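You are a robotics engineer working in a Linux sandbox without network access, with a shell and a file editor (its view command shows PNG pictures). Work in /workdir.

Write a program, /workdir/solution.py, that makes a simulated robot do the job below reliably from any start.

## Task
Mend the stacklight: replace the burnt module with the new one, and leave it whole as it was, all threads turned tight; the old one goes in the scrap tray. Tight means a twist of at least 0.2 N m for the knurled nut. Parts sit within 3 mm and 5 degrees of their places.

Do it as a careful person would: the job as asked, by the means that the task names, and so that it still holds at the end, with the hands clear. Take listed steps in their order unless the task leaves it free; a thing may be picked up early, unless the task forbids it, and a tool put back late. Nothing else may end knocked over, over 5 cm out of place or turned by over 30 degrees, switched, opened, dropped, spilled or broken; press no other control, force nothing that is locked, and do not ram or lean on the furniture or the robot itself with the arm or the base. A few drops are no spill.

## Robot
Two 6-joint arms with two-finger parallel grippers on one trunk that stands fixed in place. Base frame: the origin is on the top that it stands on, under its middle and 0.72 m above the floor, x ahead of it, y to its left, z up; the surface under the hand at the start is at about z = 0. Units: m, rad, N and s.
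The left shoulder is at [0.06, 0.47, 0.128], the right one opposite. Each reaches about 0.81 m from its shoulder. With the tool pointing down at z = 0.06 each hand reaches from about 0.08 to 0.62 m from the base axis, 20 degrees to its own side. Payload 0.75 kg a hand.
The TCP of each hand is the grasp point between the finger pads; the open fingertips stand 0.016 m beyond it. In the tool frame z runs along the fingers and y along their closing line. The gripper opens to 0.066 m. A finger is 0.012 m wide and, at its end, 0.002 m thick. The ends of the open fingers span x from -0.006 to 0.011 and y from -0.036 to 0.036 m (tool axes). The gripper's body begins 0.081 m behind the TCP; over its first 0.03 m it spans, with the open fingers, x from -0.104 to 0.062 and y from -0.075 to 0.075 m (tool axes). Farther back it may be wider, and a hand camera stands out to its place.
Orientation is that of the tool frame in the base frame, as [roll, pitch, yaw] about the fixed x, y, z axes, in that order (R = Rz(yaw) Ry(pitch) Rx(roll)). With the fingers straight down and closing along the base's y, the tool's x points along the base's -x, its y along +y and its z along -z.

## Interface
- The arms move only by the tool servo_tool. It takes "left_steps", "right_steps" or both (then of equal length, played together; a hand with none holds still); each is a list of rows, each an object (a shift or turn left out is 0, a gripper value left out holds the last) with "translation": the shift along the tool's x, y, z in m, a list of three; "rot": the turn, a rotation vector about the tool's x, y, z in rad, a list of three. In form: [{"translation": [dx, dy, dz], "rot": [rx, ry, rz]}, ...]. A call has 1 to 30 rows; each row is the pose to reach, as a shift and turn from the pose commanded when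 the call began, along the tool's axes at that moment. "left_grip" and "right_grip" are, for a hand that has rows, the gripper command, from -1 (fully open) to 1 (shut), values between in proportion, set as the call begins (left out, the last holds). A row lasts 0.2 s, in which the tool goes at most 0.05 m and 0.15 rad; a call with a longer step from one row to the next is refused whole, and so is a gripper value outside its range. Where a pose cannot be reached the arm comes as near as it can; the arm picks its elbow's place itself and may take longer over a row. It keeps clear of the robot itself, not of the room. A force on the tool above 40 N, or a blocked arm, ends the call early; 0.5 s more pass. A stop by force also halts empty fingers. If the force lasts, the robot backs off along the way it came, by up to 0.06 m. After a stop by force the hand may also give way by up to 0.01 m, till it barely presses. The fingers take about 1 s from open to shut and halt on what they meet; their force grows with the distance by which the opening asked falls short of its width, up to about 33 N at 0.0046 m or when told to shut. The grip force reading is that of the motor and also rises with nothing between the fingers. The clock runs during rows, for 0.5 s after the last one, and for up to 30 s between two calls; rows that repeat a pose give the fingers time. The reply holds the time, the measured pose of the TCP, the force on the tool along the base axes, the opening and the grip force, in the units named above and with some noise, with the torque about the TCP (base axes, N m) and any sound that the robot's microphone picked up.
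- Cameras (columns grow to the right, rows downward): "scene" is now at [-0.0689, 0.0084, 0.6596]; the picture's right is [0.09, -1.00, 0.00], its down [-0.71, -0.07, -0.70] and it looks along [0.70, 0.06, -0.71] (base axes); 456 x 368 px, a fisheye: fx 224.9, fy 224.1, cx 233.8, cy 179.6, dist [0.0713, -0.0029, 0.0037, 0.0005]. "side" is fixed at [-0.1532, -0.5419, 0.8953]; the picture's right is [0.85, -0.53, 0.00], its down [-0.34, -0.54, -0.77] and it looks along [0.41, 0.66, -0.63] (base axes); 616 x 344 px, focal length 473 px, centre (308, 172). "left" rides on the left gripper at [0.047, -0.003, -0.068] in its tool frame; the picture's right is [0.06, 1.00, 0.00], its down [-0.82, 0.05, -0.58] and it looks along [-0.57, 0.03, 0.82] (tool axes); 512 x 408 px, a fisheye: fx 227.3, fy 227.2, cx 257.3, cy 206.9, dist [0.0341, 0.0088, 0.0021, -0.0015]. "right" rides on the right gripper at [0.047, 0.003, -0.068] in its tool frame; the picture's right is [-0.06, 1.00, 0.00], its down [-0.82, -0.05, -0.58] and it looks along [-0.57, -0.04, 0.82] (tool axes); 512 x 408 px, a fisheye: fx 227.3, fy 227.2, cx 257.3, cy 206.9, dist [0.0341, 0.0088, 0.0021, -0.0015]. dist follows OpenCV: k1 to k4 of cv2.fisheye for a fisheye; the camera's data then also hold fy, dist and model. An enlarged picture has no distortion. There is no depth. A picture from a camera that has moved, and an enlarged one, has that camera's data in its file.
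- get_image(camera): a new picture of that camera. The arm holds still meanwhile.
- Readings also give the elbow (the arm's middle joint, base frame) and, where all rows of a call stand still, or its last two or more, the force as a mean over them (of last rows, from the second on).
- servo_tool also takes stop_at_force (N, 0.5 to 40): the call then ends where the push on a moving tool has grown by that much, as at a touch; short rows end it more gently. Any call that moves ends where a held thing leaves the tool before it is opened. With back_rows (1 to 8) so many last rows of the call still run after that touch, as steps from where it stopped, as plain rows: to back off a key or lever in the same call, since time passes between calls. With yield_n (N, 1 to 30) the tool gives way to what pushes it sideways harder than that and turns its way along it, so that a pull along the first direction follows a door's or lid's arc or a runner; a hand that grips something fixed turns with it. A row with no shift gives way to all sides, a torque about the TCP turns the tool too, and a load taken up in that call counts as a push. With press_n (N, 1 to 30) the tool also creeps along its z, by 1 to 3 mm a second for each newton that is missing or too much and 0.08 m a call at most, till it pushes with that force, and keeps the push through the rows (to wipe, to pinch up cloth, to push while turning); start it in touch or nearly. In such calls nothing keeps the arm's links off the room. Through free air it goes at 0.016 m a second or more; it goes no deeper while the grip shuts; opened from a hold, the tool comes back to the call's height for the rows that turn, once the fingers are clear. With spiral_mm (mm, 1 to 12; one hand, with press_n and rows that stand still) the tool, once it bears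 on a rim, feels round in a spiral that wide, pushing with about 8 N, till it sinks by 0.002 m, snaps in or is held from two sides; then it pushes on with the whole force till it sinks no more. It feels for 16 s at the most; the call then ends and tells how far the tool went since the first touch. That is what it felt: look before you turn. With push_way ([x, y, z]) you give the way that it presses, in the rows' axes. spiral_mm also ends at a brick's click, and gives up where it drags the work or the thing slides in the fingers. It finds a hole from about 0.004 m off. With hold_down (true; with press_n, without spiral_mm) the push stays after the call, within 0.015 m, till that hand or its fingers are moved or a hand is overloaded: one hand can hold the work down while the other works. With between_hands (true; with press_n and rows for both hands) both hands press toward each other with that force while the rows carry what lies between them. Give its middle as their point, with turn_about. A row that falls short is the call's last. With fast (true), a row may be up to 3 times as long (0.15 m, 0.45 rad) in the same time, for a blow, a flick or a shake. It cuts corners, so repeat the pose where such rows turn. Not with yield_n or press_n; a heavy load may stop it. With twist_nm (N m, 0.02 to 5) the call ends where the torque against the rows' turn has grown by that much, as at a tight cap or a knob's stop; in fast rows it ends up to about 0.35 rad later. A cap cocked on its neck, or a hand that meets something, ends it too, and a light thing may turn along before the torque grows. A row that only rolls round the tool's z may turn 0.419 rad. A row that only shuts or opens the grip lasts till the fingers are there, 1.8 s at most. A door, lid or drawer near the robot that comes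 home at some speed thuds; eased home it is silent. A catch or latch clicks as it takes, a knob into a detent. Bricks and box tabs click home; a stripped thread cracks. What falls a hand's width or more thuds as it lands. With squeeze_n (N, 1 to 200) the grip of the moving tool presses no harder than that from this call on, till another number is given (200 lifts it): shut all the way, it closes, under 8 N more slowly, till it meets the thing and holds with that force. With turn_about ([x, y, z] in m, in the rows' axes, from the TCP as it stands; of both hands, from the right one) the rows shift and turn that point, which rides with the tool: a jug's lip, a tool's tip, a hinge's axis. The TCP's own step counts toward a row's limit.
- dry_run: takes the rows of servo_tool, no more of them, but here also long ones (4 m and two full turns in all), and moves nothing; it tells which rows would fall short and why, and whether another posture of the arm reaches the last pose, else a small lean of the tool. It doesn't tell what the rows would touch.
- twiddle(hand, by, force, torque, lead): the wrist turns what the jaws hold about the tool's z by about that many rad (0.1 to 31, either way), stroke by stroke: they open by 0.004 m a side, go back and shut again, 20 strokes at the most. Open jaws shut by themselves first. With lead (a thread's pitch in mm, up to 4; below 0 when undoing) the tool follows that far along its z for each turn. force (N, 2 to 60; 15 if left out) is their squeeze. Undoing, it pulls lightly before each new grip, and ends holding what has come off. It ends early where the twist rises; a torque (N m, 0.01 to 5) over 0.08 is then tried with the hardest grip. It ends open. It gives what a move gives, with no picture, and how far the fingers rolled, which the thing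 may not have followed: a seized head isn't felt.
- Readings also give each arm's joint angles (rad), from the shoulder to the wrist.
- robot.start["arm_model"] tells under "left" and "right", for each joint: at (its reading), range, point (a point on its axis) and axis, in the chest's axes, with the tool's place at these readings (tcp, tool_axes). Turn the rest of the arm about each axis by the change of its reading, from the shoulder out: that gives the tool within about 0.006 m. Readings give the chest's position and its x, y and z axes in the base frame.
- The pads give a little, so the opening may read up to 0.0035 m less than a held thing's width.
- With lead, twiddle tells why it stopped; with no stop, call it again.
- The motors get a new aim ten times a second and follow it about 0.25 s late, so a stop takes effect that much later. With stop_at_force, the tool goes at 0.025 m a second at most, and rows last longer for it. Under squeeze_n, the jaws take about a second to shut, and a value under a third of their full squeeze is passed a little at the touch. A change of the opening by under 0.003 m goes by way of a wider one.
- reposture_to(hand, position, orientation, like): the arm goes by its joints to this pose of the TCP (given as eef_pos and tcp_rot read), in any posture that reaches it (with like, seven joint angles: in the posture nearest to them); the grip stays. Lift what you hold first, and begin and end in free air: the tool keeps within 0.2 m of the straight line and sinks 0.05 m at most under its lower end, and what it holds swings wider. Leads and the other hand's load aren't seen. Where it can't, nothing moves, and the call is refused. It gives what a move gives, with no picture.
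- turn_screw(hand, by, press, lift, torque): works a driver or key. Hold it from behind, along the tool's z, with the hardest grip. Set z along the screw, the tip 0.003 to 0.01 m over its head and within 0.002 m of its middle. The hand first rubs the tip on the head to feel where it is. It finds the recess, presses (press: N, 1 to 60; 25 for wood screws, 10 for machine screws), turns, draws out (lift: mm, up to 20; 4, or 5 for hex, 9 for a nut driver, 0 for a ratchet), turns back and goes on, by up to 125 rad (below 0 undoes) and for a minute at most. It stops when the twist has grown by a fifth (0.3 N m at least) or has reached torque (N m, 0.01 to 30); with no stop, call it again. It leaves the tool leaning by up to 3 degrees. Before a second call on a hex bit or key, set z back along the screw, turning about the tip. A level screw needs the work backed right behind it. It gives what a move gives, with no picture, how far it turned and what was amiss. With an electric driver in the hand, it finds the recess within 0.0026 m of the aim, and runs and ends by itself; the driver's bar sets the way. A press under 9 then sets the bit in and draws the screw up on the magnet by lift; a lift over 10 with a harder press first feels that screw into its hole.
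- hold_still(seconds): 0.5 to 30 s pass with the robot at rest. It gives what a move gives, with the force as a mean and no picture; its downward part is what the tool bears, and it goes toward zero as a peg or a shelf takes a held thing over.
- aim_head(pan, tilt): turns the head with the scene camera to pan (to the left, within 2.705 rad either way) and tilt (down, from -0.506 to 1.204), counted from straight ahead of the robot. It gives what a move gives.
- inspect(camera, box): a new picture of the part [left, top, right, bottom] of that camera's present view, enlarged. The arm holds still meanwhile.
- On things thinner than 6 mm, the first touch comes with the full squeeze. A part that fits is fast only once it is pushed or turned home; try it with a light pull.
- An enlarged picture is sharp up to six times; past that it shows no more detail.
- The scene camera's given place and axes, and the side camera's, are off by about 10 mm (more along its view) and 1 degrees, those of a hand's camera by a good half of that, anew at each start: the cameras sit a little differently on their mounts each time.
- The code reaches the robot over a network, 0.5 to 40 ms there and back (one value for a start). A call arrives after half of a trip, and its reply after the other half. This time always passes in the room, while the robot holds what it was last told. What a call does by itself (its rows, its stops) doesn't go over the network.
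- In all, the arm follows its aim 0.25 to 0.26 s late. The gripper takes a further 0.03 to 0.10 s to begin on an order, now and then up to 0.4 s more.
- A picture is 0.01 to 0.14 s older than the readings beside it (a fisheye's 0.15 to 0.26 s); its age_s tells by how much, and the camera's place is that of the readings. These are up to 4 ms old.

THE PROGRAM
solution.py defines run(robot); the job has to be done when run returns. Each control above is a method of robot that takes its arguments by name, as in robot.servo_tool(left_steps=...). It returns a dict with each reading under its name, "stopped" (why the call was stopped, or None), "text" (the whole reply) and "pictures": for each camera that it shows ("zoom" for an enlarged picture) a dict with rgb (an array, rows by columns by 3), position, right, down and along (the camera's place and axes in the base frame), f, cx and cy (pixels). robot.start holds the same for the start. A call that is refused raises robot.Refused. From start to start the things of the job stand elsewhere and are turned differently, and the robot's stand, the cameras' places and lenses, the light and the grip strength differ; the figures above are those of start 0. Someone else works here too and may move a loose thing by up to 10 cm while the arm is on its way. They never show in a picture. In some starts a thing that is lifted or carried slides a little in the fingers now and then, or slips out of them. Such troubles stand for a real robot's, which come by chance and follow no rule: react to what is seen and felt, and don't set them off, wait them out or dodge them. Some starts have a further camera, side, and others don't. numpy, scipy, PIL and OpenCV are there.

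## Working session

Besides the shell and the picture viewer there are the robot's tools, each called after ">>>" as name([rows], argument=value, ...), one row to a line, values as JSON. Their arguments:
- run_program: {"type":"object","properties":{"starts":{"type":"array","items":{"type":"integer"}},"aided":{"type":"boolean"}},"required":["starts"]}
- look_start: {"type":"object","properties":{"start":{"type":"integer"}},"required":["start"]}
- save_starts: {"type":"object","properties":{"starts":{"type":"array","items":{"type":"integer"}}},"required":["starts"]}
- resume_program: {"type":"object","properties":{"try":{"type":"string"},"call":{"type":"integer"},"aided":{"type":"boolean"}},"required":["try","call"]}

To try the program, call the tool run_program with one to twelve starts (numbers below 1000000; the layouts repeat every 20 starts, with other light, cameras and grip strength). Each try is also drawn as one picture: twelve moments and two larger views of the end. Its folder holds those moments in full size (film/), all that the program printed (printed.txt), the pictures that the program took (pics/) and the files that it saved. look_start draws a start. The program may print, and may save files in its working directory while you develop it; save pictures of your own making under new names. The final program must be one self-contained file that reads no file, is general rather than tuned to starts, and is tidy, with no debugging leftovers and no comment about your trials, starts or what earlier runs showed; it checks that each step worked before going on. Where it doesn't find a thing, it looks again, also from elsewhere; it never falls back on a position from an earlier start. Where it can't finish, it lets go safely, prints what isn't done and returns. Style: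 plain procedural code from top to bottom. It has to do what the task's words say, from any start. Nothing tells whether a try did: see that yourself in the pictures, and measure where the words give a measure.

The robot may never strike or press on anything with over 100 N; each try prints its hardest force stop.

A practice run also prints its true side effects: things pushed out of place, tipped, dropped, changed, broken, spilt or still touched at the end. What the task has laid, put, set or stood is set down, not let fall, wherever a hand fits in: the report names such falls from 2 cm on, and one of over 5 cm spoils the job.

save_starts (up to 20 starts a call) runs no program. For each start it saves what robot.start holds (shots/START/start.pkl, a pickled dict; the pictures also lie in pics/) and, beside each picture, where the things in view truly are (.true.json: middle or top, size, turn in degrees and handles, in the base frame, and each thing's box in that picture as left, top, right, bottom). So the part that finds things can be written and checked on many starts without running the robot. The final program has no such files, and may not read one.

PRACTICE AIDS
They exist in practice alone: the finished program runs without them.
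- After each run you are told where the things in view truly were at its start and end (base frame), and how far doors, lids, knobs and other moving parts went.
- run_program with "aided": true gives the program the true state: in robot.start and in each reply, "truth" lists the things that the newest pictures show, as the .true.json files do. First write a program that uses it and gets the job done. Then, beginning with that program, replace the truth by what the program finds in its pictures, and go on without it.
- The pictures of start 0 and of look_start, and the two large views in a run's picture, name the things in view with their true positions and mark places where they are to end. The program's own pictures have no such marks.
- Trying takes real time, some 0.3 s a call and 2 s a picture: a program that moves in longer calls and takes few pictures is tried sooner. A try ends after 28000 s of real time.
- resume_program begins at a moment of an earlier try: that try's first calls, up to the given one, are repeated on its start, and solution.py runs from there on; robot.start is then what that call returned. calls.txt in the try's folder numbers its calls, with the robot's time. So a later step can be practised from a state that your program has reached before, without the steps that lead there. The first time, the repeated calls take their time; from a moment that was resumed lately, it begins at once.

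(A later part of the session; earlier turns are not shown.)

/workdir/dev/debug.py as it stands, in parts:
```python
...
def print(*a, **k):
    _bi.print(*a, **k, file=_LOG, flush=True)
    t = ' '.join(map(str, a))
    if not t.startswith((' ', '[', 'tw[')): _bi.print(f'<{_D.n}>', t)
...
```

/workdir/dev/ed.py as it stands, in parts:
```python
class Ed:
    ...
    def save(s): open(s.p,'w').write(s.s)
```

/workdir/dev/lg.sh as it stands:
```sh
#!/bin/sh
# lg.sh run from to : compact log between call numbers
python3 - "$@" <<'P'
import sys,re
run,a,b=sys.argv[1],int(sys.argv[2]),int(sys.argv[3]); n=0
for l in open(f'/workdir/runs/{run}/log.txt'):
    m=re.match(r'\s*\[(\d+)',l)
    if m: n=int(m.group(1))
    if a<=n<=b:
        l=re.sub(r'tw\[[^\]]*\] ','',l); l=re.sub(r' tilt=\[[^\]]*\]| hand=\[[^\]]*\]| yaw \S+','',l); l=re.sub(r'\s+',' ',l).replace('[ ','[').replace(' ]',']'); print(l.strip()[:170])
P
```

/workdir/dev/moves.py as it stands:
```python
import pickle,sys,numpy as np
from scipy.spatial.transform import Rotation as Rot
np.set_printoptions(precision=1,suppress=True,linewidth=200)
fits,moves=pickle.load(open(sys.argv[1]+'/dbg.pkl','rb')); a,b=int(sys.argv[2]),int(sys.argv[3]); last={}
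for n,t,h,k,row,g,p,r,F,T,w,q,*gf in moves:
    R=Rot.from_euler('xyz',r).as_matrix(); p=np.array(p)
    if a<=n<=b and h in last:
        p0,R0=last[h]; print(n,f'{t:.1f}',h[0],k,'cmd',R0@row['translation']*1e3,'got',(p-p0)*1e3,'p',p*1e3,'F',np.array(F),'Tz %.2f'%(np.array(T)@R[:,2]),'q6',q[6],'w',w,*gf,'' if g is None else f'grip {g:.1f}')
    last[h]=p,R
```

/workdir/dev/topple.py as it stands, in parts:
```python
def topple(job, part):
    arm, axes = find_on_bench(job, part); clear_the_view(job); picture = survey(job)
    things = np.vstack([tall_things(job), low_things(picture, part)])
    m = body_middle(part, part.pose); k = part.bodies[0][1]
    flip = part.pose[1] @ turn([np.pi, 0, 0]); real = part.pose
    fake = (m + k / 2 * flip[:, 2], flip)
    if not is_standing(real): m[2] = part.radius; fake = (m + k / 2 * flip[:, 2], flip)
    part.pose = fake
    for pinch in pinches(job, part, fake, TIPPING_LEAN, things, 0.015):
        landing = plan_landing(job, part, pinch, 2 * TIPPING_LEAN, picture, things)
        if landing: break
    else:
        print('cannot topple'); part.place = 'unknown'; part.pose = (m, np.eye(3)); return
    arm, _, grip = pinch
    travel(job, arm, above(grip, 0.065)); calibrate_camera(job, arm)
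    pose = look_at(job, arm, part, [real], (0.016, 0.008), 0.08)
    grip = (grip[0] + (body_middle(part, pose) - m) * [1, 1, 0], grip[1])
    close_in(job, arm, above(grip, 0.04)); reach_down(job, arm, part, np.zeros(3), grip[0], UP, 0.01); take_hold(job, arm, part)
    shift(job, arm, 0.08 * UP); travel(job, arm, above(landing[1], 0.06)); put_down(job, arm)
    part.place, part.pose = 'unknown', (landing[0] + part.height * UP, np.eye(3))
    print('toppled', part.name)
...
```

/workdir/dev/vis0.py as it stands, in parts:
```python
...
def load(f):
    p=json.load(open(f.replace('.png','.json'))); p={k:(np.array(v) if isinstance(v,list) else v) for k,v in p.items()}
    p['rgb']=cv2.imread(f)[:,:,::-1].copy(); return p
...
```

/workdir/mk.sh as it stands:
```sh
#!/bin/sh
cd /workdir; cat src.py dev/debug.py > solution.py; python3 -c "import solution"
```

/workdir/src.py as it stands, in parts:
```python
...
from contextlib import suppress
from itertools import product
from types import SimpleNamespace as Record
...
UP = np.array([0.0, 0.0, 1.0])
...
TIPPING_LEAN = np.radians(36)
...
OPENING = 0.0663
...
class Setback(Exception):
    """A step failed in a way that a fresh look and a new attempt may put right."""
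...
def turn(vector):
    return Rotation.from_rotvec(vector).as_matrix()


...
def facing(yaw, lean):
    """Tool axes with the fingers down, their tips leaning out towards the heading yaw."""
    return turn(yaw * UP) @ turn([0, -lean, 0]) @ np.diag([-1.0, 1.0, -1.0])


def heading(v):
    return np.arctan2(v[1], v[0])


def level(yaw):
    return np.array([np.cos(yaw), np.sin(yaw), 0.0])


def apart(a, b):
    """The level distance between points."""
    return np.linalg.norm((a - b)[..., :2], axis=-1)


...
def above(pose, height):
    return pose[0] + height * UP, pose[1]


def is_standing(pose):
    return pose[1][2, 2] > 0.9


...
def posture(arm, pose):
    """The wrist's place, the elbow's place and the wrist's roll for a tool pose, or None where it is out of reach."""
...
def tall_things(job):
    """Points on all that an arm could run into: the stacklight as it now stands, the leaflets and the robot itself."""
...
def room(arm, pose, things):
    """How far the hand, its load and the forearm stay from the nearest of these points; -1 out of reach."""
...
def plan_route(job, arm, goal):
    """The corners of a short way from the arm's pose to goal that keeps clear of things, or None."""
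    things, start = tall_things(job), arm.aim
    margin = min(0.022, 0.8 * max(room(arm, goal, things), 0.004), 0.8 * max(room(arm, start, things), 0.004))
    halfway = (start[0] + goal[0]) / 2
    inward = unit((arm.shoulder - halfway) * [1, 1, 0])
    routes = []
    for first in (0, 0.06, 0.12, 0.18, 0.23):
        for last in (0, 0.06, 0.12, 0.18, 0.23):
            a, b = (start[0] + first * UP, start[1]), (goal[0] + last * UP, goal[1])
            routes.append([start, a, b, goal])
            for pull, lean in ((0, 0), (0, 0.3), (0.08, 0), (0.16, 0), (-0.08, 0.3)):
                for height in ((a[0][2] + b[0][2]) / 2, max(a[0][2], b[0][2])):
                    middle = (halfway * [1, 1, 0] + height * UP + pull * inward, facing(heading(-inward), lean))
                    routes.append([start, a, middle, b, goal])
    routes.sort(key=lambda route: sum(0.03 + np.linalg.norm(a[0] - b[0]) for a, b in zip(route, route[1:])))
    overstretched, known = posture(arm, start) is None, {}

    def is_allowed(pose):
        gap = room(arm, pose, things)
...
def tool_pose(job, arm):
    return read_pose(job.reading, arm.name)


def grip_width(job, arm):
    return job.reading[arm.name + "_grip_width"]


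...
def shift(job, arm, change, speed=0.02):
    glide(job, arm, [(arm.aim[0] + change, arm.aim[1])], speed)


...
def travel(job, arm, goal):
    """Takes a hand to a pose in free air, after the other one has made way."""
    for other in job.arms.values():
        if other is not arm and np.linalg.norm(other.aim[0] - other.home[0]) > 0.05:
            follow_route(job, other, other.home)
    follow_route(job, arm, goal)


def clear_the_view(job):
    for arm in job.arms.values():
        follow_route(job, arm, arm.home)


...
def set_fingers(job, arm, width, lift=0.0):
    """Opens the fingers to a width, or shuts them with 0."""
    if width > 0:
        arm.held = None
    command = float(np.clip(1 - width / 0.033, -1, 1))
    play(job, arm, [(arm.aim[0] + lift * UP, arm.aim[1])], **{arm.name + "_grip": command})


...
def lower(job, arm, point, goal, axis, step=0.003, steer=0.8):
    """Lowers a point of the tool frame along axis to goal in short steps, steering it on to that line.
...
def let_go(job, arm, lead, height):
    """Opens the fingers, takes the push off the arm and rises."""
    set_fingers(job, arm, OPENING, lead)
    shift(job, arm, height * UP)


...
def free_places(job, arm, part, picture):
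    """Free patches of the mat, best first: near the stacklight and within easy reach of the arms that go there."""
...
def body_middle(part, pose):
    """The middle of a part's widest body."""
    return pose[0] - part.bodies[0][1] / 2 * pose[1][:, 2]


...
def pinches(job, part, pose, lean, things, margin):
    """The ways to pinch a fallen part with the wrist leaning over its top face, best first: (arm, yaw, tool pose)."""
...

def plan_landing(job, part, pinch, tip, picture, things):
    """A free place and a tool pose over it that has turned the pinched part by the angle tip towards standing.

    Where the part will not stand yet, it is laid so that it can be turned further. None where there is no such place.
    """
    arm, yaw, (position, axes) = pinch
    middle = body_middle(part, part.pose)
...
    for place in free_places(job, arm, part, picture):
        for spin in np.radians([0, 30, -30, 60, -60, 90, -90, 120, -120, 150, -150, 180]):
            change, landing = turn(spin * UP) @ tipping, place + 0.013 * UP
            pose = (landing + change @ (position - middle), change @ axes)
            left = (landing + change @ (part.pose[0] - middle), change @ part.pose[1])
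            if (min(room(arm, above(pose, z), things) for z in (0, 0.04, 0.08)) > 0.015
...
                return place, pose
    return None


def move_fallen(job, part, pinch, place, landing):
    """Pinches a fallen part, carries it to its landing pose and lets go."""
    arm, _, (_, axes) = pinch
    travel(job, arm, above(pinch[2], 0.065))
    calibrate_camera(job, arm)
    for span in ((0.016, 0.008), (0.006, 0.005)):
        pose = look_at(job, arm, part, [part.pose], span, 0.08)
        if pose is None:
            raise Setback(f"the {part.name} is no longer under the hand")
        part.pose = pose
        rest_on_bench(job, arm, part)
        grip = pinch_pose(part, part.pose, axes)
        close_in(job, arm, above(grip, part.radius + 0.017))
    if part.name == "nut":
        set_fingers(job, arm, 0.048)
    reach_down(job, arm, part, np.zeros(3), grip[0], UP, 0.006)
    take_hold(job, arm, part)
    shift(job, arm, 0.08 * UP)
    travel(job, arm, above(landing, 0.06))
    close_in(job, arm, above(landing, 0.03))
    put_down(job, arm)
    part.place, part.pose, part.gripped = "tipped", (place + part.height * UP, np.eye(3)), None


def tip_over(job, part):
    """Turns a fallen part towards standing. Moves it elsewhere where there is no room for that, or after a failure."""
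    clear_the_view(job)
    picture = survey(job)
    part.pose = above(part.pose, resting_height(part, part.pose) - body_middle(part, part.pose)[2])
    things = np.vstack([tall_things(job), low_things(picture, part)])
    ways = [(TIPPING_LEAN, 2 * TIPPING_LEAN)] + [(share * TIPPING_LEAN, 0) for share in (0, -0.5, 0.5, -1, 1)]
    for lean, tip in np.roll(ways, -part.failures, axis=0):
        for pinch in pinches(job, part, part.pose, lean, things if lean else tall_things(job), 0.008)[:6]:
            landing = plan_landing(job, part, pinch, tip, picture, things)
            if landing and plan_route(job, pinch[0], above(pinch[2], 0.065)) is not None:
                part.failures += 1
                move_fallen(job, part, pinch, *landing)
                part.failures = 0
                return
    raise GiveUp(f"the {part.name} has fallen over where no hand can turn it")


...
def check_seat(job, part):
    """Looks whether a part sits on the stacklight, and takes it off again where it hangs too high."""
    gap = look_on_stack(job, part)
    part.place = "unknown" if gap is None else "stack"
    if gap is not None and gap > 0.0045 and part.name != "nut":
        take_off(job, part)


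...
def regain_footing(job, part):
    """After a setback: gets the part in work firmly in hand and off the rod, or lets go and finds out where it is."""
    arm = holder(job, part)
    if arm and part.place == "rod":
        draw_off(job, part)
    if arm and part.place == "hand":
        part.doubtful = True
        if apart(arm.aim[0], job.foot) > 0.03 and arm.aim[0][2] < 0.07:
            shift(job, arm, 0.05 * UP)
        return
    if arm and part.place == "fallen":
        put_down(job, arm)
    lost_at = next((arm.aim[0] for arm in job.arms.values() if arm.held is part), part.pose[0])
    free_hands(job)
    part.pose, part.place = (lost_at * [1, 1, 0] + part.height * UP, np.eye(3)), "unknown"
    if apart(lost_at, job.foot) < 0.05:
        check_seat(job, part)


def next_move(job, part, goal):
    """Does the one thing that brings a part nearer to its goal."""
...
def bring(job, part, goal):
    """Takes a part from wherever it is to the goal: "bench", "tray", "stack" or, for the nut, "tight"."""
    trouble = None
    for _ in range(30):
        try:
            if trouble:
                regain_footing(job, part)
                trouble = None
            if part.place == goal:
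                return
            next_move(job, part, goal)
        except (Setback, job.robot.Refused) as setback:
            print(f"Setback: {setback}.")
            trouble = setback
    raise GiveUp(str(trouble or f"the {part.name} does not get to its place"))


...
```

```bash
cd /workdir && python3 dev/moves.py runs/037_start35 22 30; echo; python3 dev/moves.py runs/037_start35 38 42; echo;  python3 dev/moves.py runs/037_start35 64 72; echo; python3 dev/moves.py runs/037_start35 79 85
```

```text
22 564.9 l 1 cmd [-0.   0.1 -4. ] got [ 0.  -0.4 -3.3] p [ 56.5 300.6  23.6] F [ 0.4 -1.9  5.1] Tz -0.02 q6 0.241 w 0.0477 0.0 
23 565.6 l 1 cmd [-0.   0.4 -2.9] got [-0.3 -0.2 -1.6] p [ 56.2 300.4  22. ] F [ 1.6 -1.7 15.7] Tz 0.13 q6 0.234 w 0.0475 0.0 
24 566.3 l 1 cmd [-0.   0.   1.5] got [0. 0. 0.] p [ 56.2 300.4  22. ] F [ 2.1 -2.4  9.1] Tz 0.07 q6 0.234 w 0.0475 0.0 
25 567.0 l 1 cmd [-0.   0.   1.5] got [0.  0.  0.1] p [ 56.2 300.4  22.1] F [ 1.2 -4.   3.2] Tz 0.04 q6 0.234 w 0.0475 0.1 
26 567.7 l 1 cmd [-0.   0.   1.5] got [0.  0.2 0.1] p [ 56.2 300.6  22.2] F [ 1.2 -5.3 -2.2] Tz -0.04 q6 0.243 w 0.0475 0.1 
27 568.4 l 1 cmd [-0.   0.   1.5] got [-0.1  2.   0.4] p [ 56.1 302.6  22.6] F [ 0.8 -6.5 -4.7] Tz -0.01 q6 0.243 w 0.0473 0.1 
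28 569.1 l 1 cmd [-0.   0.   1.5] got [-0.3  1.7  1.7] p [ 55.8 304.3  24.3] F [ 0.9 -4.8 -5.4] Tz -0.01 q6 0.243 w 0.0473 0.0 
29 570.2 l 1 cmd [0. 0. 0.] got [0.  0.5 0.1] p [ 55.8 304.8  24.4] F [-0.2  3.1  0.2] Tz -0.04 q6 0.246 w 0.0243 33.0 grip 1.0
30 572.0 l 6 cmd [-0.5  0.4 80. ] got [-1.4  3.7 77.5] p [ 54.4 308.5 101.9] F [ 1.  -1.9 -7.1] Tz 0.00 q6 0.286 w 0.0243 33.1 

38 585.5 l 1 cmd [-0.2  0.1 -5. ] got [-0.2  1.  -5.3] p [109.3 169.5  25.5] F [-0.2 -0.8  4.6] Tz -0.07 q6 -2.648 w 0.0243 33.1 
39 586.2 l 1 cmd [-0.2 -0.2 -5. ] got [-0.4 -1.1 -4.4] p [108.9 168.4  21.1] F [ 0.  -1.4  4.4] Tz -0.10 q6 -2.642 w 0.0243 33.4 
40 586.9 l 1 cmd [-0.   0.1 -5. ] got [ 0.7 -1.5 -1.9] p [109.6 166.9  19.2] F [-1.1  3.  15.6] Tz -0.06 q6 -2.63 w 0.0244 33.0 
41 588.1 l 1 cmd [-0.   0.1  3.1] got [-0.4  3.  -1. ] p [109.2 169.9  18.2] F [-0.5  1.7  2.4] Tz 0.15 q6 -2.649 w 0.066 0.0 grip -1.0
42 589.8 l 6 cmd [-0.6  1.  70. ] got [-0.9  5.6 61.8] p [108.3 175.5  80. ] F [ 1.3 -0.3 -7. ] Tz 0.05 q6 -2.738 w 0.066 0.0 

64 638.0 l 1 cmd [-0.7  1.8 -4. ] got [-0.5  1.3 -3.2] p [105.1 157.4  26.5] F [ 1.1 -2.6  4.7] Tz 0.01 q6 0.14 w 0.0477 0.0 
65 638.7 l 1 cmd [-0.3  0.8 -4. ] got [ 0.1  0.  -2.8] p [105.2 157.4  23.7] F [ 1.7 -2.7  9.9] Tz 0.05 q6 0.133 w 0.0477 0.1 
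66 639.4 l 1 cmd [-0.   0.   1.5] got [0.1 0.  0. ] p [105.3 157.4  23.7] F [ 0.6 -4.6  7.1] Tz 0.09 q6 0.131 w 0.0478 0.0 
67 640.1 l 1 cmd [-0.   0.   1.5] got [0. 0. 0.] p [105.3 157.4  23.7] F [-0.2 -4.   5.3] Tz 0.01 q6 0.131 w 0.0481 0.1 
68 640.8 l 1 cmd [-0.   0.   1.5] got [0.  0.1 0.1] p [105.3 157.5  23.8] F [ 1.2 -2.8  0.8] Tz 0.02 q6 0.134 w 0.0481 0.5 
69 641.5 l 1 cmd [-0.   0.   1.5] got [-0.1  0.5  0.6] p [105.2 158.   24.4] F [ 0.1 -2.9 -0.6] Tz -0.02 q6 0.136 w 0.0481 0.1 
70 642.2 l 1 cmd [-0.   0.   1.5] got [-0.1  0.8  0.2] p [105.1 158.8  24.6] F [ 2.1 -5.8 -0.6] Tz -0.00 q6 0.136 w 0.0481 0.2 
71 643.0 l 1 cmd [-0.   0.   1.5] got [-0.1  0.6  0.4] p [105.  159.4  25. ] F [ 1.6 -4.8 -3.3] Tz 0.03 q6 0.136 w 0.0481 0.0 
72 644.1 l 1 cmd [0. 0. 0.] got [-0.2  0.9  0.8] p [104.8 160.3  25.8] F [0.5 0.7 0.8] Tz -0.00 q6 0.14 w 0.0251 33.0 grip 1.0

79 656.0 l 1 cmd [-0.1 -0.  -5. ] got [ 0.8 -0.3 -5. ] p [154.9 225.9  31.3] F [-0.1 -1.   4.3] Tz -0.05 q6 2.189 w 0.0251 33.3 
80 656.7 l 1 cmd [-0.3  0.1 -5. ] got [-0.3 -0.1 -4.8] p [154.6 225.8  26.5] F [-1.7 -1.1  3.5] Tz -0.03 q6 2.211 w 0.0251 33.4 
81 657.4 l 1 cmd [-0.2  0.1 -5. ] got [ 0.6  0.6 -3.8] p [155.2 226.4  22.7] F [-1.4 -0.5  7.1] Tz -0.06 q6 2.234 w 0.0251 33.1 
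82 658.1 l 1 cmd [-0.4 -0.1 -5. ] got [-0.8 -1.7 -2.9] p [154.4 224.7  19.8] F [-3.5  1.5 12.5] Tz -0.04 q6 2.271 w 0.0253 32.9 
83 659.1 l 1 cmd [-0.   0.1  3.3] got [ 1.2 11.7  0.8] p [155.6 236.4  20.6] F [-0.1  0.2  0.7] Tz -0.02 q6 2.251 w 0.0498 0.9 grip -1.0
84 660.9 l 6 cmd [-0.  0. 70.] got [ 0.2  4.4 65.5] p [155.8 240.8  86.1] F [ 0.7 -0.6 -7.2] Tz 0.08 q6 1.965 w 0.049 0.0 
```

```bash
cd /workdir && grep -n "def reach_down" -A14 src.py && grep -n "def put_down" -B8 -A8 src.py && ls runs | tail -3
```

```text
982:def reach_down(job, arm, part, point, goal, axis, leeway):
983-    """Lowers the open fingers around a part. Where they touch within leeway of the goal, lifts them just clear."""
984-    if not lower(job, arm, point, goal, axis, 0.004):
985-        return
986-    position, axes = tool_pose(job, arm)
987-    if (position + axes @ point - goal)[2] > leeway:
988-        raise Setback(f"the fingers met something on the way to the {part.name}")
989-    for _ in range(12):
990-        if tool_pose(job, arm)[0][2] < position[2] + 0.001:
991-            shift(job, arm, 0.0015 * UP)
992-
993-
994-def reach_around(job, arm, part, axes, tilt):
995-    """From above a part, brings the open fingers down on both sides of it."""
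996-    close_in(job, arm, above(grip_pose(part, part.pose, axes), part.depth + 0.009))
1013-
1014-
1015-def let_go(job, arm, lead, height):
1016-    """Opens the fingers, takes the push off the arm and rises."""
1017-    set_fingers(job, arm, OPENING, lead)
1018-    shift(job, arm, height * UP)
1019-
1020-
1021:def put_down(job, arm):
1022-    """Lowers the hand straight down until what it holds bears on something, and lets go."""
1023-    position = tool_pose(job, arm)[0]
1024-    let_go(job, arm, lower(job, arm, np.zeros(3), position * [1, 1, 0], UP, 0.005, 0.3), 0.07)
1025-
1026-
1027-def bench_upright(job, arm, place):
1028-    """The true upright as this arm reads it over a place: its reading error turns with it about the shoulder."""
1029-    if arm is not job.worker:
035_start35
036_start35
037_start35
```

```bash
cd /workdir && python3 - <<'E'
from dev.ed import Ed
e=Ed()
e.rep('''def reach_down(job''','''def reach_around''','''def ease_off(job, arm):
    """Raises the hand just clear of what it bears on. Fingertips that open or shut on the mat would drag the arm."""
    height = tool_pose(job, arm)[0][2]
    for _ in range(12):
        if tool_pose(job, arm)[0][2] < height + 0.001:
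            shift(job, arm, 0.0015 * UP)


def reach_down(job, arm, part, point, goal, axis, leeway):
    """Lowers the open fingers around a part. They may touch down within leeway of the goal."""
    if lower(job, arm, point, goal, axis, 0.004):
        position, axes = tool_pose(job, arm)
        if (position + axes @ point - goal)[2] > leeway:
            raise Setback(f"the fingers met something on the way to the {part.name}")
        ease_off(job, arm)


''')
e.sub('''    position = tool_pose(job, arm)[0]
    let_go(job, arm, lower(job, arm, np.zeros(3), position * [1, 1, 0], UP, 0.005, 0.3), 0.07)
''','''    lower(job, arm, np.zeros(3), tool_pose(job, arm)[0] * [1, 1, 0], UP, 0.004, 0.3)
    ease_off(job, arm)
    set_fingers(job, arm, min(grip_width(job, arm) + 0.016, OPENING))
    shift(job, arm, 0.07 * UP)
    set_fingers(job, arm, OPENING)
''')
e.sub('''        if grip_width(job, arm) < OPENING - 0.004:
            set_fingers(job, arm, OPENING)
''','''        if grip_width(job, arm) < OPENING - 0.004:
            if arm.aim[0][2] < 0.04:
                ease_off(job, arm)
            set_fingers(job, arm, OPENING)
''')
e.save()
E
./mk.sh; cat dev/topple.py >> solution.py; python3 -c "import solution"; cp src.py dev/src_v038.py
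```

```text
(no output)
```

>>> run_program(starts=[46,49,56,41], aided=true)

```text
start 46: the program ran to its end; ended at 742 s after 541 calls; force stops 0; side effects: none; picture: runs/038_start46/film.png
truly, at the start (base frame, m): green module middle [0.266, 0.14, 0.086], turned -90.0 degrees; new module middle [0.289, 0.237, 0.016], turned 167.0 degrees; red module middle [0.266, 0.14, 0.15], turned -90.0 degrees; buzzer module middle [0.266, 0.14, 0.177], turned -90.0 degrees; stacklight cover middle [0.266, 0.14, 0.193], turned -90.0 degrees; knurled nut middle [0.266, 0.14, 0.21], turned -90.0 degrees; burnt module middle [0.266, 0.14, 0.118], turned -90.0 degrees; scrap tray top [0.341, -0.015, 0.004], turned -90.0 degrees; thumb nut middle [0.216, -0.43, 0.011], turned -90.0 degrees; flanged bush middle [0.241, -0.348, 0.018], turned -90.0 degrees; flanged bush middle [0.241, -0.292, 0.018], turned -90.0 degrees; ring gear middle [0.386, -0.27, 0.012], turned -90.0 degrees; gear set leaflet middle [0.615, -0.49, 0.133], turned -90.0 degrees; flanged bush middle [0.241, -0.236, 0.018], turned -90.0 degrees; stacklight leaflet middle [0.53, 0.2, 0.133], turned -96.0 degrees; flanged bush middle [0.241, -0.18, 0.018], turned -90.0 degrees
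truly, at the end (base frame, m): green module middle [0.266, 0.14, 0.086], turned -90.0 degrees; new module middle [0.114, 0.17, 0.016], turned -3.0 degrees; red module middle [0.266, 0.14, 0.15], turned -90.0 degrees; buzzer module middle [0.266, 0.14, 0.177], turned -90.0 degrees; stacklight cover middle [0.266, 0.14, 0.193], turned -90.0 degrees; knurled nut middle [0.266, 0.14, 0.21], turned 16.0 degrees; burnt module middle [0.266, 0.14, 0.118], turned -90.0 degrees; scrap tray top [0.341, -0.015, 0.004], turned -90.0 degrees; thumb nut middle [0.216, -0.43, 0.011], turned -90.0 degrees; flanged bush middle [0.241, -0.348, 0.018], turned -90.0 degrees; flanged bush middle [0.241, -0.292, 0.018], turned -90.0 degrees; ring gear middle [0.386, -0.27, 0.012], turned -90.0 degrees; gear set leaflet middle [0.615, -0.49, 0.133], turned -90.0 degrees; flanged bush middle [0.241, -0.236, 0.018], turned -90.0 degrees; flanged bush middle [0.241, -0.18, 0.018], turned -90.0 degrees; stacklight leaflet middle [0.53, 0.2, 0.133], turned -96.0 degrees
<153> toppled nut
<314> toppled new module
<540> Stopped: test over. Not done: take the nut off; take the cover off; take the buzzer off; take the red module off; put the burnt module in the scrap tray; put the new module on; put the red module on; put the buzzer on; put the cover on; screw the nut tight.
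<541> END t 741.6 calls 541

start 49: the program ran to its end; ended at 1246 s after 750 calls; force stops 0; side effects: none; picture: runs/038_start49/film.png
truly, at the start (base frame, m): green module middle [0.316, -0.01, 0.086], turned -90.0 degrees; new module middle [0.394, 0.034, 0.016], turned 146.0 degrees; red module middle [0.316, -0.01, 0.15], turned -90.0 degrees; buzzer module middle [0.316, -0.01, 0.177], turned -90.0 degrees; stacklight cover middle [0.316, -0.01, 0.193], turned -90.0 degrees; knurled nut middle [0.316, -0.01, 0.21], turned -90.0 degrees; burnt module middle [0.316, -0.01, 0.118], turned -90.0 degrees; scrap tray top [0.258, -0.129, 0.004], turned 88.0 degrees; scrap tray middle [0.258, -0.129, 0.018], turned 88.0 degrees; flanged bush middle [0.291, -0.33, 0.018], turned -90.0 degrees; socket middle [0.066, -0.07, 0.014], turned -96.0 degrees; flanged bush middle [0.291, -0.386, 0.018], turned -90.0 degrees
truly, at the end (base frame, m): green module middle [0.316, -0.01, 0.086], turned -91.0 degrees; new module middle [0.393, 0.037, 0.016], turned 150.0 degrees; red module middle [0.317, -0.01, 0.15], turned -97.0 degrees; buzzer module middle [0.317, -0.01, 0.177], turned -121.0 degrees; stacklight cover middle [0.316, -0.009, 0.194], turned 47.0 degrees; knurled nut middle [0.133, -0.137, 0.011], turned -157.0 degrees; burnt module middle [0.317, -0.01, 0.118], turned -93.0 degrees; scrap tray top [0.258, -0.129, 0.004], turned 88.0 degrees; stacklight leaflet middle [0.593, -0.034, 0.133], turned -77.0 degrees; scrap tray middle [0.258, -0.129, 0.018], turned 88.0 degrees; flanged bush middle [0.291, -0.498, 0.018], turned -90.0 degrees; flanged bush middle [0.291, -0.442, 0.018], turned -90.0 degrees; flanged bush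 middle [0.291, -0.386, 0.018], turned -90.0 degrees; thumb nut middle [0.266, -0.58, 0.011], turned -90.0 degrees; flanged bush middle [0.291, -0.33, 0.018], turned -90.0 degrees; socket middle [0.066, -0.07, 0.014], turned -96.0 degrees
<150> Setback: the nut left the fingers.
<232> toppled nut
<287> toppled nut
<375> Setback: the right arm has no clear way.
<479> Setback: the right arm has no clear way.
<556> Setback: the nut left the fingers.
<750> Traceback (most recent call last):
  File "solution.py", line 1747, in run
    _run0(_Rob(robot))
    ~~~~~^^^^^^^^^^^^^
  File "solution.py", line 1654, in run
    bring(job, parts[steps[0][0]], steps[0][1])
    ~~~~~^^^^^^^^^^^^^^^^^^^^^^^^^^^^^^^^^^^^^^
  File "solution.py", line 1784, in bring
    pick_up(job, new); new.doubtful = True; _bring0(job, new, 'bench')
    ~~~~~~~^^^^^^^^^^
  File "solution.py", line 1733, in g
    r = f(job, *a, **k)
  File "solution.py", line 1218, in pick_up
    shift(job, arm, 0.06 * UP)
    ~~~~~^^^^^^^^^^^^^^^^^^^^^
  File "solution.py", line 631, in shift
    glide(job, arm, [(arm.aim[0] + change, arm.aim[1])], speed)
    ~~~~~^^^^^^^^^^^^^^^^^^^^^^^^^^^^^^^^^^^^^^^^^^^^^^^^^^^^^^
  File "solution.py", line 626, in glide
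    if not play(job, arm, poses):
           ~~~~^^^^^^^^^^^^^^^^^
  File "solution.py", line 612, in play
    raise Setback(f"the {arm.held.name} left the fingers")
<run_path>.Setback: the new module left the fingers

<750> END t 1246.1 calls 750

start 56: the program ran to its end; ended at 735 s after 533 calls; force stops 0; side effects: none; picture: runs/038_start56/film.png
truly, at the start (base frame, m): green module middle [0.316, 0.14, 0.086], turned -90.0 degrees; new module middle [0.225, -0.056, 0.016], turned 43.0 degrees; red module middle [0.316, 0.14, 0.15], turned -90.0 degrees; buzzer module middle [0.316, 0.14, 0.177], turned -90.0 degrees; stacklight cover middle [0.316, 0.14, 0.193], turned -90.0 degrees; knurled nut middle [0.316, 0.14, 0.21], turned -90.0 degrees; burnt module middle [0.316, 0.14, 0.118], turned -90.0 degrees; scrap tray top [0.391, -0.015, 0.004], turned -90.0 degrees; thumb nut middle [0.266, -0.43, 0.011], turned -90.0 degrees; flanged bush middle [0.291, -0.348, 0.018], turned -90.0 degrees; flanged bush middle [0.291, -0.292, 0.018], turned -90.0 degrees; flanged bush middle [0.291, -0.236, 0.018], turned -90.0 degrees; ring gear middle [0.436, -0.27, 0.012], turned -90.0 degrees; stacklight leaflet middle [0.584, 0.131, 0.133], turned -93.0 degrees; flanged bush middle [0.291, -0.18, 0.018], turned -90.0 degrees; gear set leaflet middle [0.665, -0.49, 0.133], turned -90.0 degrees
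truly, at the end (base frame, m): green module middle [0.316, 0.14, 0.086], turned -90.0 degrees; new module middle [0.17, 0.107, 0.016], turned 36.0 degrees; red module middle [0.316, 0.14, 0.15], turned -90.0 degrees; buzzer module middle [0.316, 0.14, 0.177], turned -90.0 degrees; stacklight cover middle [0.316, 0.14, 0.193], turned -90.0 degrees; knurled nut middle [0.316, 0.14, 0.21], turned 129.0 degrees; burnt module middle [0.316, 0.14, 0.118], turned -90.0 degrees; scrap tray top [0.391, -0.015, 0.004], turned -90.0 degrees; thumb nut middle [0.266, -0.43, 0.011], turned -90.0 degrees; flanged bush middle [0.291, -0.348, 0.018], turned -90.0 degrees; flanged bush middle [0.291, -0.292, 0.018], turned -90.0 degrees; flanged bush middle [0.291, -0.236, 0.018], turned -90.0 degrees; ring gear middle [0.436, -0.27, 0.012], turned -90.0 degrees; flanged bush middle [0.291, -0.18, 0.018], turned -90.0 degrees; gear set leaflet middle [0.665, -0.49, 0.133], turned -90.0 degrees
<153> toppled nut
<316> toppled new module
<532> Stopped: test over. Not done: take the nut off; take the cover off; take the buzzer off; take the red module off; put the burnt module in the scrap tray; put the new module on; put the red module on; put the buzzer on; put the cover on; screw the nut tight.
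<533> END t 734.6 calls 533

start 41: the program ran to its end; ended at 802 s after 541 calls; force stops 0; side effects: none; picture: runs/038_start41/film.png
truly, at the start (base frame, m): green module middle [0.266, 0.24, 0.086], turned -90.0 degrees; new module middle [0.301, 0.299, 0.016], turned -46.0 degrees; red module middle [0.266, 0.24, 0.15], turned -90.0 degrees; buzzer module middle [0.266, 0.24, 0.177], turned -90.0 degrees; stacklight cover middle [0.266, 0.24, 0.193], turned -90.0 degrees; knurled nut middle [0.266, 0.24, 0.21], turned -90.0 degrees; burnt module middle [0.266, 0.24, 0.118], turned -90.0 degrees; scrap tray top [0.341, 0.085, 0.004], turned -90.0 degrees; thumb nut middle [0.216, -0.33, 0.011], turned -90.0 degrees; flanged bush middle [0.241, -0.248, 0.018], turned -90.0 degrees; gear set leaflet middle [0.615, -0.39, 0.133], turned -90.0 degrees; stacklight leaflet middle [0.58, 0.278, 0.133], turned -88.0 degrees; flanged bush middle [0.241, -0.192, 0.018], turned -90.0 degrees; scrap tray middle [0.341, 0.085, 0.018], turned -90.0 degrees; ring gear middle [0.386, -0.17, 0.012], turned -90.0 degrees
truly, at the end (base frame, m): green module middle [0.266, 0.24, 0.086], turned -90.0 degrees; new module middle [0.327, 0.405, 0.016], turned -27.0 degrees; red module middle [0.266, 0.24, 0.15], turned -90.0 degrees; buzzer module middle [0.266, 0.24, 0.177], turned -90.0 degrees; stacklight cover middle [0.266, 0.24, 0.193], turned -90.0 degrees; knurled nut middle [0.266, 0.24, 0.21], turned 155.0 degrees; burnt module middle [0.266, 0.24, 0.118], turned -90.0 degrees; scrap tray top [0.341, 0.085, 0.004], turned -90.0 degrees; thumb nut middle [0.216, -0.33, 0.011], turned -90.0 degrees; flanged bush middle [0.241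, -0.248, 0.018], turned -90.0 degrees; gear set leaflet middle [0.615, -0.39, 0.133], turned -90.0 degrees; stacklight leaflet middle [0.58, 0.278, 0.133], turned -88.0 degrees; flanged bush middle [0.241, -0.192, 0.018], turned -90.0 degrees; ring gear middle [0.386, -0.17, 0.012], turned -90.0 degrees
<155> toppled nut
<313> toppled new module
<540> Stopped: test over. Not done: take the nut off; take the cover off; take the buzzer off; take the red module off; put the burnt module in the scrap tray; put the new module on; put the red module on; put the buzzer on; put the cover on; screw the nut tight.
<541> END t 801.6 calls 541
```

```bash
cd /workdir && dev/lg.sh 038_start49 140 420 | cut -c1-170 | grep -v "attitudes"
```

```text
[140] t=243.3 nut_comes_off
-> True
[145] t=247.5 STOP None ['right hand out of reach, approached as far as the arm can: row 3 (row 3: the arm is stretched; short by 0.004 m and 0.0 rad)']
[147] look nut q=0.98 d=[-0. 0.7 -1.6] true [0.319, -0.01, 0.243] tilt 2 err [-0.3 -1.5 4.2]
[148] t=251.5 park right nut
[150] t=254.2 STOP stopped in row 9 (right hand): the held thing left the tool; the commanded pose is now the measured one ['heard: thud']
Setback: the nut left the fingers.
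[150] t=254.2 regain_footing nut
[151] t=255.8 pick_up nut
[155] look nut q=0.98 d=[2.4 -5.7 -2.7] true [0.222, 0.017, 0.011] tilt 0 err [-2.3 -4.6 -2.7]
[158] look nut q=0.91 d=[1.7 -0.1 1.3] true [0.222, 0.017, 0.011] tilt 0 err [-0.5 -4.8 -1.4]
[159-165] lower f0=4.3 lead=0.0 off=[0.3 0.3 0.3] F=[0.2, 0.0, 3.3]
[167] t=278.5 park right nut
[171] look nut q=0.89 d=[0.9 2.1 2.6] true [0.408, -0.136, 0.073] tilt 2 err [4. -0.6 4.2]
[173-179] lower f0=3.3 lead=5.7 off=[2.5 0.7 24.2] F=[-1.4, -1.9, 10.5]
[185] look nut q=0.91 d=[-0.1 2.4 2.8] true [0.407, -0.139, 0.011] tilt 0 err [-0.6 4.1 2.8]
[190] look nut q=0.92 d=[1.5 1.8 1.6] true [0.407, -0.139, 0.011] tilt 0 err [1.4 5.5 4.3]
[192-202] lower f0=3.9 lead=0.0 off=[0.4 -0.5 0.4] F=[-0.6, -0.7, 3.8]
[206] t=349.3 put_down right
[207-223] lower f0=-3.9 lead=2.2 off=[-0.1 0.2 21.2] F=[0.8, -1.9, 14.2]
toppled nut
[237] look nut q=0.70 d=[4.5 4.1 -6.4] true [0.196, -0.307, 0.013] tilt 71 err [-3.3 7.8 -0.8]
[242] look nut q=0.85 d=[-3.9 -12.5 -4.1] true [0.196, -0.307, 0.013] tilt 71 err [-7.2 -4.8 -4.6]
[244-254] lower f0=3.9 lead=0.0 off=[0.1 -0.7 -0.6] F=[0.2, 1.5, 4.9]
[258] t=449.9 put_down right
[259-275] lower f0=-0.6 lead=4.7 off=[-0.2 0. 21.5] F=[-5.6, -3.7, 10.3]
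toppled nut
[287] t=473.3 pick_up nut
[291] look nut q=0.87 d=[5.4 -1.7 -23.2] true [0.429, -0.192, 0.011] tilt 180 err [-1. 1.1 -1.2]
[291] t=480.8 tip_over nut
[293] t=488.8 move_fallen nut
[296] look nut q=0.87 d=[5.2 1.7 4.2] true [0.429, -0.192, 0.011] tilt 180 err [3.6 2.9 4.2]
[299] look nut q=0.84 d=[0.4 -2.6 1.6] true [0.429, -0.192, 0.011] tilt 180 err [4. 1.2 4.6]
[302-310] lower f0=2.9 lead=1.9 off=[-0.4 0.3 0.9] F=[-1.8, -2.2, 8.5]
[326] t=532.6 put_down right
[327-335] lower f0=3.6 lead=2.1 off=[-0.2 -0.1 21.] F=[-1.8, 0.1, 9.0]
[344] t=547.7 pick_up nut
[348] look nut q=0.74 d=[-1.7 8.1 -5.4] true [0.095, -0.221, 0.013] tilt 71 err [-5. -0. 0.4]
[348] t=554.3 tip_over nut
[350] t=583.8 move_fallen nut
[353] look nut q=0.91 d=[3.4 5.2 5.1] true [0.095, -0.221, 0.013] tilt 71 err [-1.6 5.3 3.9]
[356] look nut q=0.93 d=[2. -0.8 2.1] true [0.095, -0.221, 0.013] tilt 71 err [0.3 4.5 3.8]
[359-367] lower f0=-0.4 lead=2.1 off=[0. 0.5 1.] F=[1.3, -2.3, 12.5]
Setback: the right arm has no clear way.
[375] t=608.7 regain_footing nut
[375] t=608.7 put_down right
[376-397] lower f0=-7.3 lead=2.5 off=[0.5 1.5 21.5] F=[2.6, -2.5, 14.0]
[406] t=639.1 pick_up nut
[410] look nut q=0.75 d=[6.2 -5.4 -4.8] true [0.091, -0.228, 0.013] tilt 71 err [-5.1 -0.4 1.1]
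[410] t=645.9 tip_over nut
[412] t=672.9 move_fallen nut
[415] look nut q=0.92 d=[-2.6 1.1 1.3] true [0.091, -0.228, 0.013] tilt 71 err [-7.7 0.7 0.1]
[418] look nut q=0.91 d=[2.1 -0.6 0.6] true [0.091, -0.228, 0.013] tilt 71 err [-5.6 0.1 0.6]
```

```bash
cd /workdir && dev/lg.sh 038_start49 420 760 | cut -c1-170 | grep -v "attitudes" | head -75; cat > dev/t3.py <<'E'
from dev.load import *
from src import *
np.set_printoptions(precision=3,suppress=True,linewidth=200)
job=pickle.load(open('runs/038_start49/job.pkl','rb'))
fits,moves=pickle.load(open('runs/038_start49/dbg.pkl','rb'))
arm=job.arms['right']; arm.held=None; things=tall_things(job); print(arm.outboard)
for m in moves:
    if m[0] in (375,479):
        pose=(np.array(m[6]),Rotation.from_euler('xyz',m[7]).as_matrix()); print(m[0],pose[0],pose[1][:,2],pose[1][:,0],m[11],[round(room(arm,above(pose,z),things),3) for z in (0,0.01,.03,.06,.12,.18)],posture(arm,pose))
E
python3 -m dev.t3
```

```text
[421-428] lower f0=1.1 lead=0.0 off=[-0.2 -0.3 -0.2] F=[0.5, 0.6, 5.1]
[432] t=703.6 put_down right
[433-441] lower f0=3.6 lead=5.0 off=[-0.1 0.3 19.] F=[-1.3, -5.4, 15.3]
[454] t=721.7 pick_up nut
[458] look nut q=0.78 d=[-9.8 4.5 -7.5] true [0.139, -0.176, 0.013] tilt 90 err [-3.8 0.1 1.6]
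[458] t=727.5 tip_over nut
[460] t=756.6 move_fallen nut
[464] look nut q=0.80 d=[-0.5 -5.9 7.6] true [0.139, -0.176, 0.013] tilt 90 err [-4.3 -5.6 7.1]
[467] look nut q=0.83 d=[1.2 -2. -1.] true [0.139, -0.176, 0.013] tilt 90 err [-3. -7.6 1.9]
[470-477] lower f0=0.6 lead=0.0 off=[-0. -0.5 -0.1] F=[0.0, -0.2, 5.0]
Setback: the right arm has no clear way.
[479] t=782.8 regain_footing nut
[479] t=782.8 put_down right
[480-500] lower f0=-7.0 lead=3.6 off=[0. 0.4 17.2] F=[-3.6, -3.6, 16.6]
[512] t=811.8 pick_up nut
[517] look nut q=0.37 REJECT d=[-1.7 2.2 7.] true [0.14, -0.184, 0.013] tilt 90 err [142.9 -143.9 5.]
[520] look nut q=0.40 REJECT d=[2.4 2.6 -17.6] true [0.14, -0.184, 0.013] tilt 90 err [149.2 -194. -19.1]
[523] look nut q=0.40 REJECT d=[7.2 0.5 -19.9] true [0.14, -0.184, 0.013] tilt 90 err [152.8 -249.5 -21.7]
[528] look nut q=0.80 d=[-11.9 5.7 -7.8] true [0.14, -0.184, 0.013] tilt 90 err [-3.9 0.3 1.3]
[528] t=914.7 tip_over nut
[530] t=944.5 move_fallen nut
[533] look nut q=0.85 d=[-1.6 -1.3 0.7] true [0.14, -0.184, 0.013] tilt 90 err [-5.5 -0.8 0.2]
[536] look nut q=0.95 d=[2.4 -0.5 0.1] true [0.14, -0.184, 0.013] tilt 90 err [-3.1 -1.4 0.4]
[539-547] lower f0=-1.6 lead=1.6 off=[0.1 0.3 0.6] F=[-0.2, -1.0, 12.7]
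Setback: the nut left the fingers.
[556] t=973.4 regain_footing nut
[557] t=974.9 pick_up nut
[561] look nut q=0.91 d=[0.1 2.9 -21.5] true [0.106, -0.202, 0.011] tilt 180 err [-4.5 1.1 0.5]
[561] t=980.9 tip_over nut
[563] t=988.9 move_fallen nut
[566] look nut q=0.93 d=[0.5 -0.8 0.4] true [0.106, -0.202, 0.011] tilt 180 err [-3.9 0.3 0.4]
[569] look nut q=0.95 d=[2.3 -0.8 0.5] true [0.106, -0.202, 0.011] tilt 180 err [-1.7 -0.5 0.9]
[572-579] lower f0=2.4 lead=0.8 off=[-0. 0.9 0.7] F=[-1.4, -2.7, 11.5]
[589] t=1020.5 put_down right
[590-599] lower f0=3.9 lead=2.6 off=[0. 0.6 24.2] F=[-2.7, -4.2, 16.8]
[610] t=1037.9 pick_up nut
[614] look nut q=0.90 d=[-2.6 6. -22.3] true [0.24, -0.267, 0.011] tilt 180 err [-3.1 2.9 -0.3]
[614] t=1041.6 tip_over nut
[616] t=1047.2 move_fallen nut
[619] look nut q=0.82 d=[-0.3 -7.3 -4.] true [0.24, -0.267, 0.011] tilt 180 err [-3.2 -4.5 -4.1]
[622] look nut q=0.90 d=[1.8 -1.7 1.9] true [0.24, -0.267, 0.011] tilt 180 err [-2.3 -6.1 -1.1]
[625-632] lower f0=-3.2 lead=0.0 off=[-0.4 0.4 -0.2] F=[0.4, 1.3, 4.0]
[636] t=1078.0 put_down right
[637-642] lower f0=3.9 lead=1.3 off=[1.3 1. 31.1] F=[1.6, -5.8, 16.4]
[651] t=1091.0 pick_up nut
[655] look nut q=0.84 d=[-11.2 14. -9.1] true [0.127, -0.248, 0.013] tilt 90 err [-5.4 2.2 -1.]
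[655] t=1098.4 tip_over nut
[657] t=1125.7 move_fallen nut
[660] look nut q=0.85 d=[-1.7 -9.7 -3.9] true [0.127, -0.248, 0.013] tilt 90 err [-7.2 -7.5 -3.6]
[663] look nut q=0.91 d=[2.1 0.6 1.8] true [0.127, -0.248, 0.013] tilt 90 err [-5.4 -6.6 -1.7]
[666-673] lower f0=1.4 lead=0.0 off=[-0.4 0.7 0.5] F=[-0.7, 4.0, 6.8]
[678] t=1156.1 put_down right
[679-686] lower f0=2.7 lead=4.6 off=[-0.4 -0.1 21.1] F=[-1.5, -1.2, 9.4]
[699] t=1173.4 pick_up nut
[704] look nut q=0.97 d=[-6.7 7.8 -3.4] true [0.202, -0.003, 0.011] tilt 0 err [-7.7 -1. -3.2]
[707] look nut q=0.94 d=[3.6 -1.2 4.] true [0.202, -0.003, 0.011] tilt 0 err [-3.8 -1.7 0.7]
[708-713] lower f0=3.0 lead=0.0 off=[0.2 -0.1 -0.6] F=[-0.6, 1.3, 4.2]
[715] t=1200.4 park right nut
[719] look nut q=0.95 d=[0. 0. 2.6] true [0.135, -0.136, 0.075] tilt 7 err [-3.5 -0.1 3.2]
[721-726] lower f0=2.5 lead=1.8 off=[0.9 1. 23.1] F=[-0.3, 2.7, 9.2]
[728] t=1217.8 pick_up new module
camera left [-3.8 0.6 0.2] 0.99
[735] look new module q=0.99 d=[2.6 -5.9 2.3] true [0.394, 0.034, 0.016] tilt 0 err [-0.3 1.7 2.3]
[738] look new module q=0.99 d=[-0.7 -0.4 -0.1] true [0.394, 0.034, 0.016] tilt 0 err [-0.9 1.5 2.2]
[741] look new module q=0.98 d=[1.6 0.6 0.] true [0.394, 0.034, 0.016] tilt 0 err [0.9 2. 2.2]
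[742-748] lower f0=3.8 lead=0.0 off=[0. 0.4 -0.2] F=[1.7, -1.4, 4.2]
[750] t=1246.1 STOP stopped in row 5 (left hand): the held thing left the tool; the commanded pose is now the measured one []
Traceback (most recent call last):
File "solution.py", line 1747, in run
_run0(_Rob(robot))
~~~~~^^^^^^^^^^^^^
File "solution.py", line 1654, in run
bring(job, parts[steps[0][0]], steps[0][1])
~~~~~^^^^^^^^^^^^^^^^^^^^^^^^^^^^^^^^^^^^^^
File "solution.py", line 1784, in bring
0.375
375 [ 0.102 -0.225  0.1  ] [-0.531  0.26  -0.807] [-0.708  0.387  0.591] [0.916, -0.202, 0.0, 2.386, 0.674, 1.194, 1.075] [np.float64(0.062), np.float64(0.064), np.float64(0.065), np.float64(0.071), 0.1, 0.1] namespace(wrist=array([ 0.208, -0.277,  0.261]), elbow=array([ 0.059, -0.472,  0.434]), roll=np.float64(-1.0745055563955426))
479 [ 0.127 -0.188  0.09 ] [ 0.591 -0.042 -0.806] [ 0.806 -0.019  0.592] [1.747, -0.019, 0.0, 2.227, -0.667, 1.199, -1.03] [np.float64(0.067), np.float64(0.067), np.float64(0.067), np.float64(0.067), np.float64(0.067), np.float64(0.067)] namespace(wrist=array([ 0.009, -0.18 ,  0.251]), elbow=array([ 0.051, -0.417,  0.429]), roll=np.float64(1.0295022896235757))
```

```bash
cd /workdir && cat > dev/t4.py <<'E'
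from dev.load import *
from src import *
import time
job=pickle.load(open('runs/038_start49/job.pkl','rb'))
arm=job.arms['right']; arm.held=None; things=tall_things(job); rng=np.random.default_rng(1)
def rp():
    while True:
        p=(np.array([rng.uniform(.08,.42),rng.uniform(-.35,.05),0.02]),facing(rng.uniform(0,7),TIPPING_LEAN)@turn(rng.choice([0,np.pi])*UP))
        if min(room(arm,above(p,z),things) for z in (0,.04,.08))>0.015: return above(p,0.07)
t=time.time(); bad=0
for i in range(60):
    arm.aim=rp(); g=rp(); bad+=plan_route(job,arm,g) is None
print('no route',bad,'of 60',time.time()-t)
E
python3 -m dev.t4
python3 - <<'E'
from dev.ed import Ed
e=Ed()
e.sub('''            routes.append([start, a, b, goal])
''','''            straightened = [(position, facing(heading(position - arm.shoulder), 0)) for position, _ in (a, b)]
            routes += [[start, a, b, goal], [start, a, *straightened, b, goal]]
''')
e.rep('def plan_landing(','def move_fallen','''def plan_landings(job, part, pinch, tip, picture, things):
    """Free places, each with a tool pose over it that has turned the pinched part by the angle tip towards standing.

    Where the part will not stand yet, it is laid so that it can be turned further.
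    """
    arm, yaw, grip = pinch
    lying, middle = part.pose, body_middle(part, part.pose)
    tipping = turn(tip * np.cross(level(yaw), UP))
    for place in free_places(job, arm, part, picture):
        for spin in np.radians([0, 30, -30, 60, -60, 90, -90, 120, -120, 150, -150, 180]):
            change = turn(spin * UP) @ tipping
            pose, left = ((place + 0.013 * UP + change @ (p - middle), change @ axes) for p, axes in (grip, lying))
            if (min(room(arm, above(pose, z), things) for z in (0, 0.04, 0.08)) > 0.015
                    and (is_standing(left) or pinches(job, part, left, TIPPING_LEAN, things, 0.025))):
                yield place, pose


''')
e.sub('''def move_fallen(job, part, pinch, place, landing):
    """Pinches a fallen part, carries it to its landing pose and lets go."""''','''def move_fallen(job, part, pinch, landings):
    """Pinches a fallen part, carries it to the first of the landings that it has a way to, and lets go."""''')
e.sub('''    travel(job, arm, above(landing, 0.06))
''','''    for place, landing in islice(landings, 12):
        if plan_route(job, arm, above(landing, 0.06)) is not None:
            break
    travel(job, arm, above(landing, 0.06))
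''')
e.sub('''            landing = plan_landing(job, part, pinch, tip, picture, things)
            if landing and plan_route(job, pinch[0], above(pinch[2], 0.065)) is not None:
                part.failures += 1
                move_fallen(job, part, pinch, *landing)
''','''            landings = plan_landings(job, part, pinch, tip, picture, things)
            first = next(landings, None)
            if first and plan_route(job, pinch[0], above(pinch[2], 0.065)) is not None:
                part.failures += 1
                move_fallen(job, part, pinch, chain([first], landings))
''')
e.sub('from itertools import product','from itertools import chain, islice, product')
e.sub('''    trouble = None
    for _ in range(30):''','''    trouble = None
    for _ in range(50):''')
e.sub('''    if apart(lost_at, job.foot) < 0.05:
        check_seat(job, part)
''','''    if apart(lost_at, job.foot) < 0.05:
        check_seat(job, part)
    if part.place == "unknown":
        clear_the_view(job)
''')
e.save()
e=Ed('/workdir/dev/topple.py')
e.sub('plan_landing(job, part, pinch, 2 * TIPPING_LEAN, picture, things)','next(plan_landings(job, part, pinch, 2 * TIPPING_LEAN, picture, things), None)')
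e.save()
E
python3 -m dev.t4
```

```text
no route 2 of 60 8.409265518188477
no route 2 of 60 7.913895845413208
```

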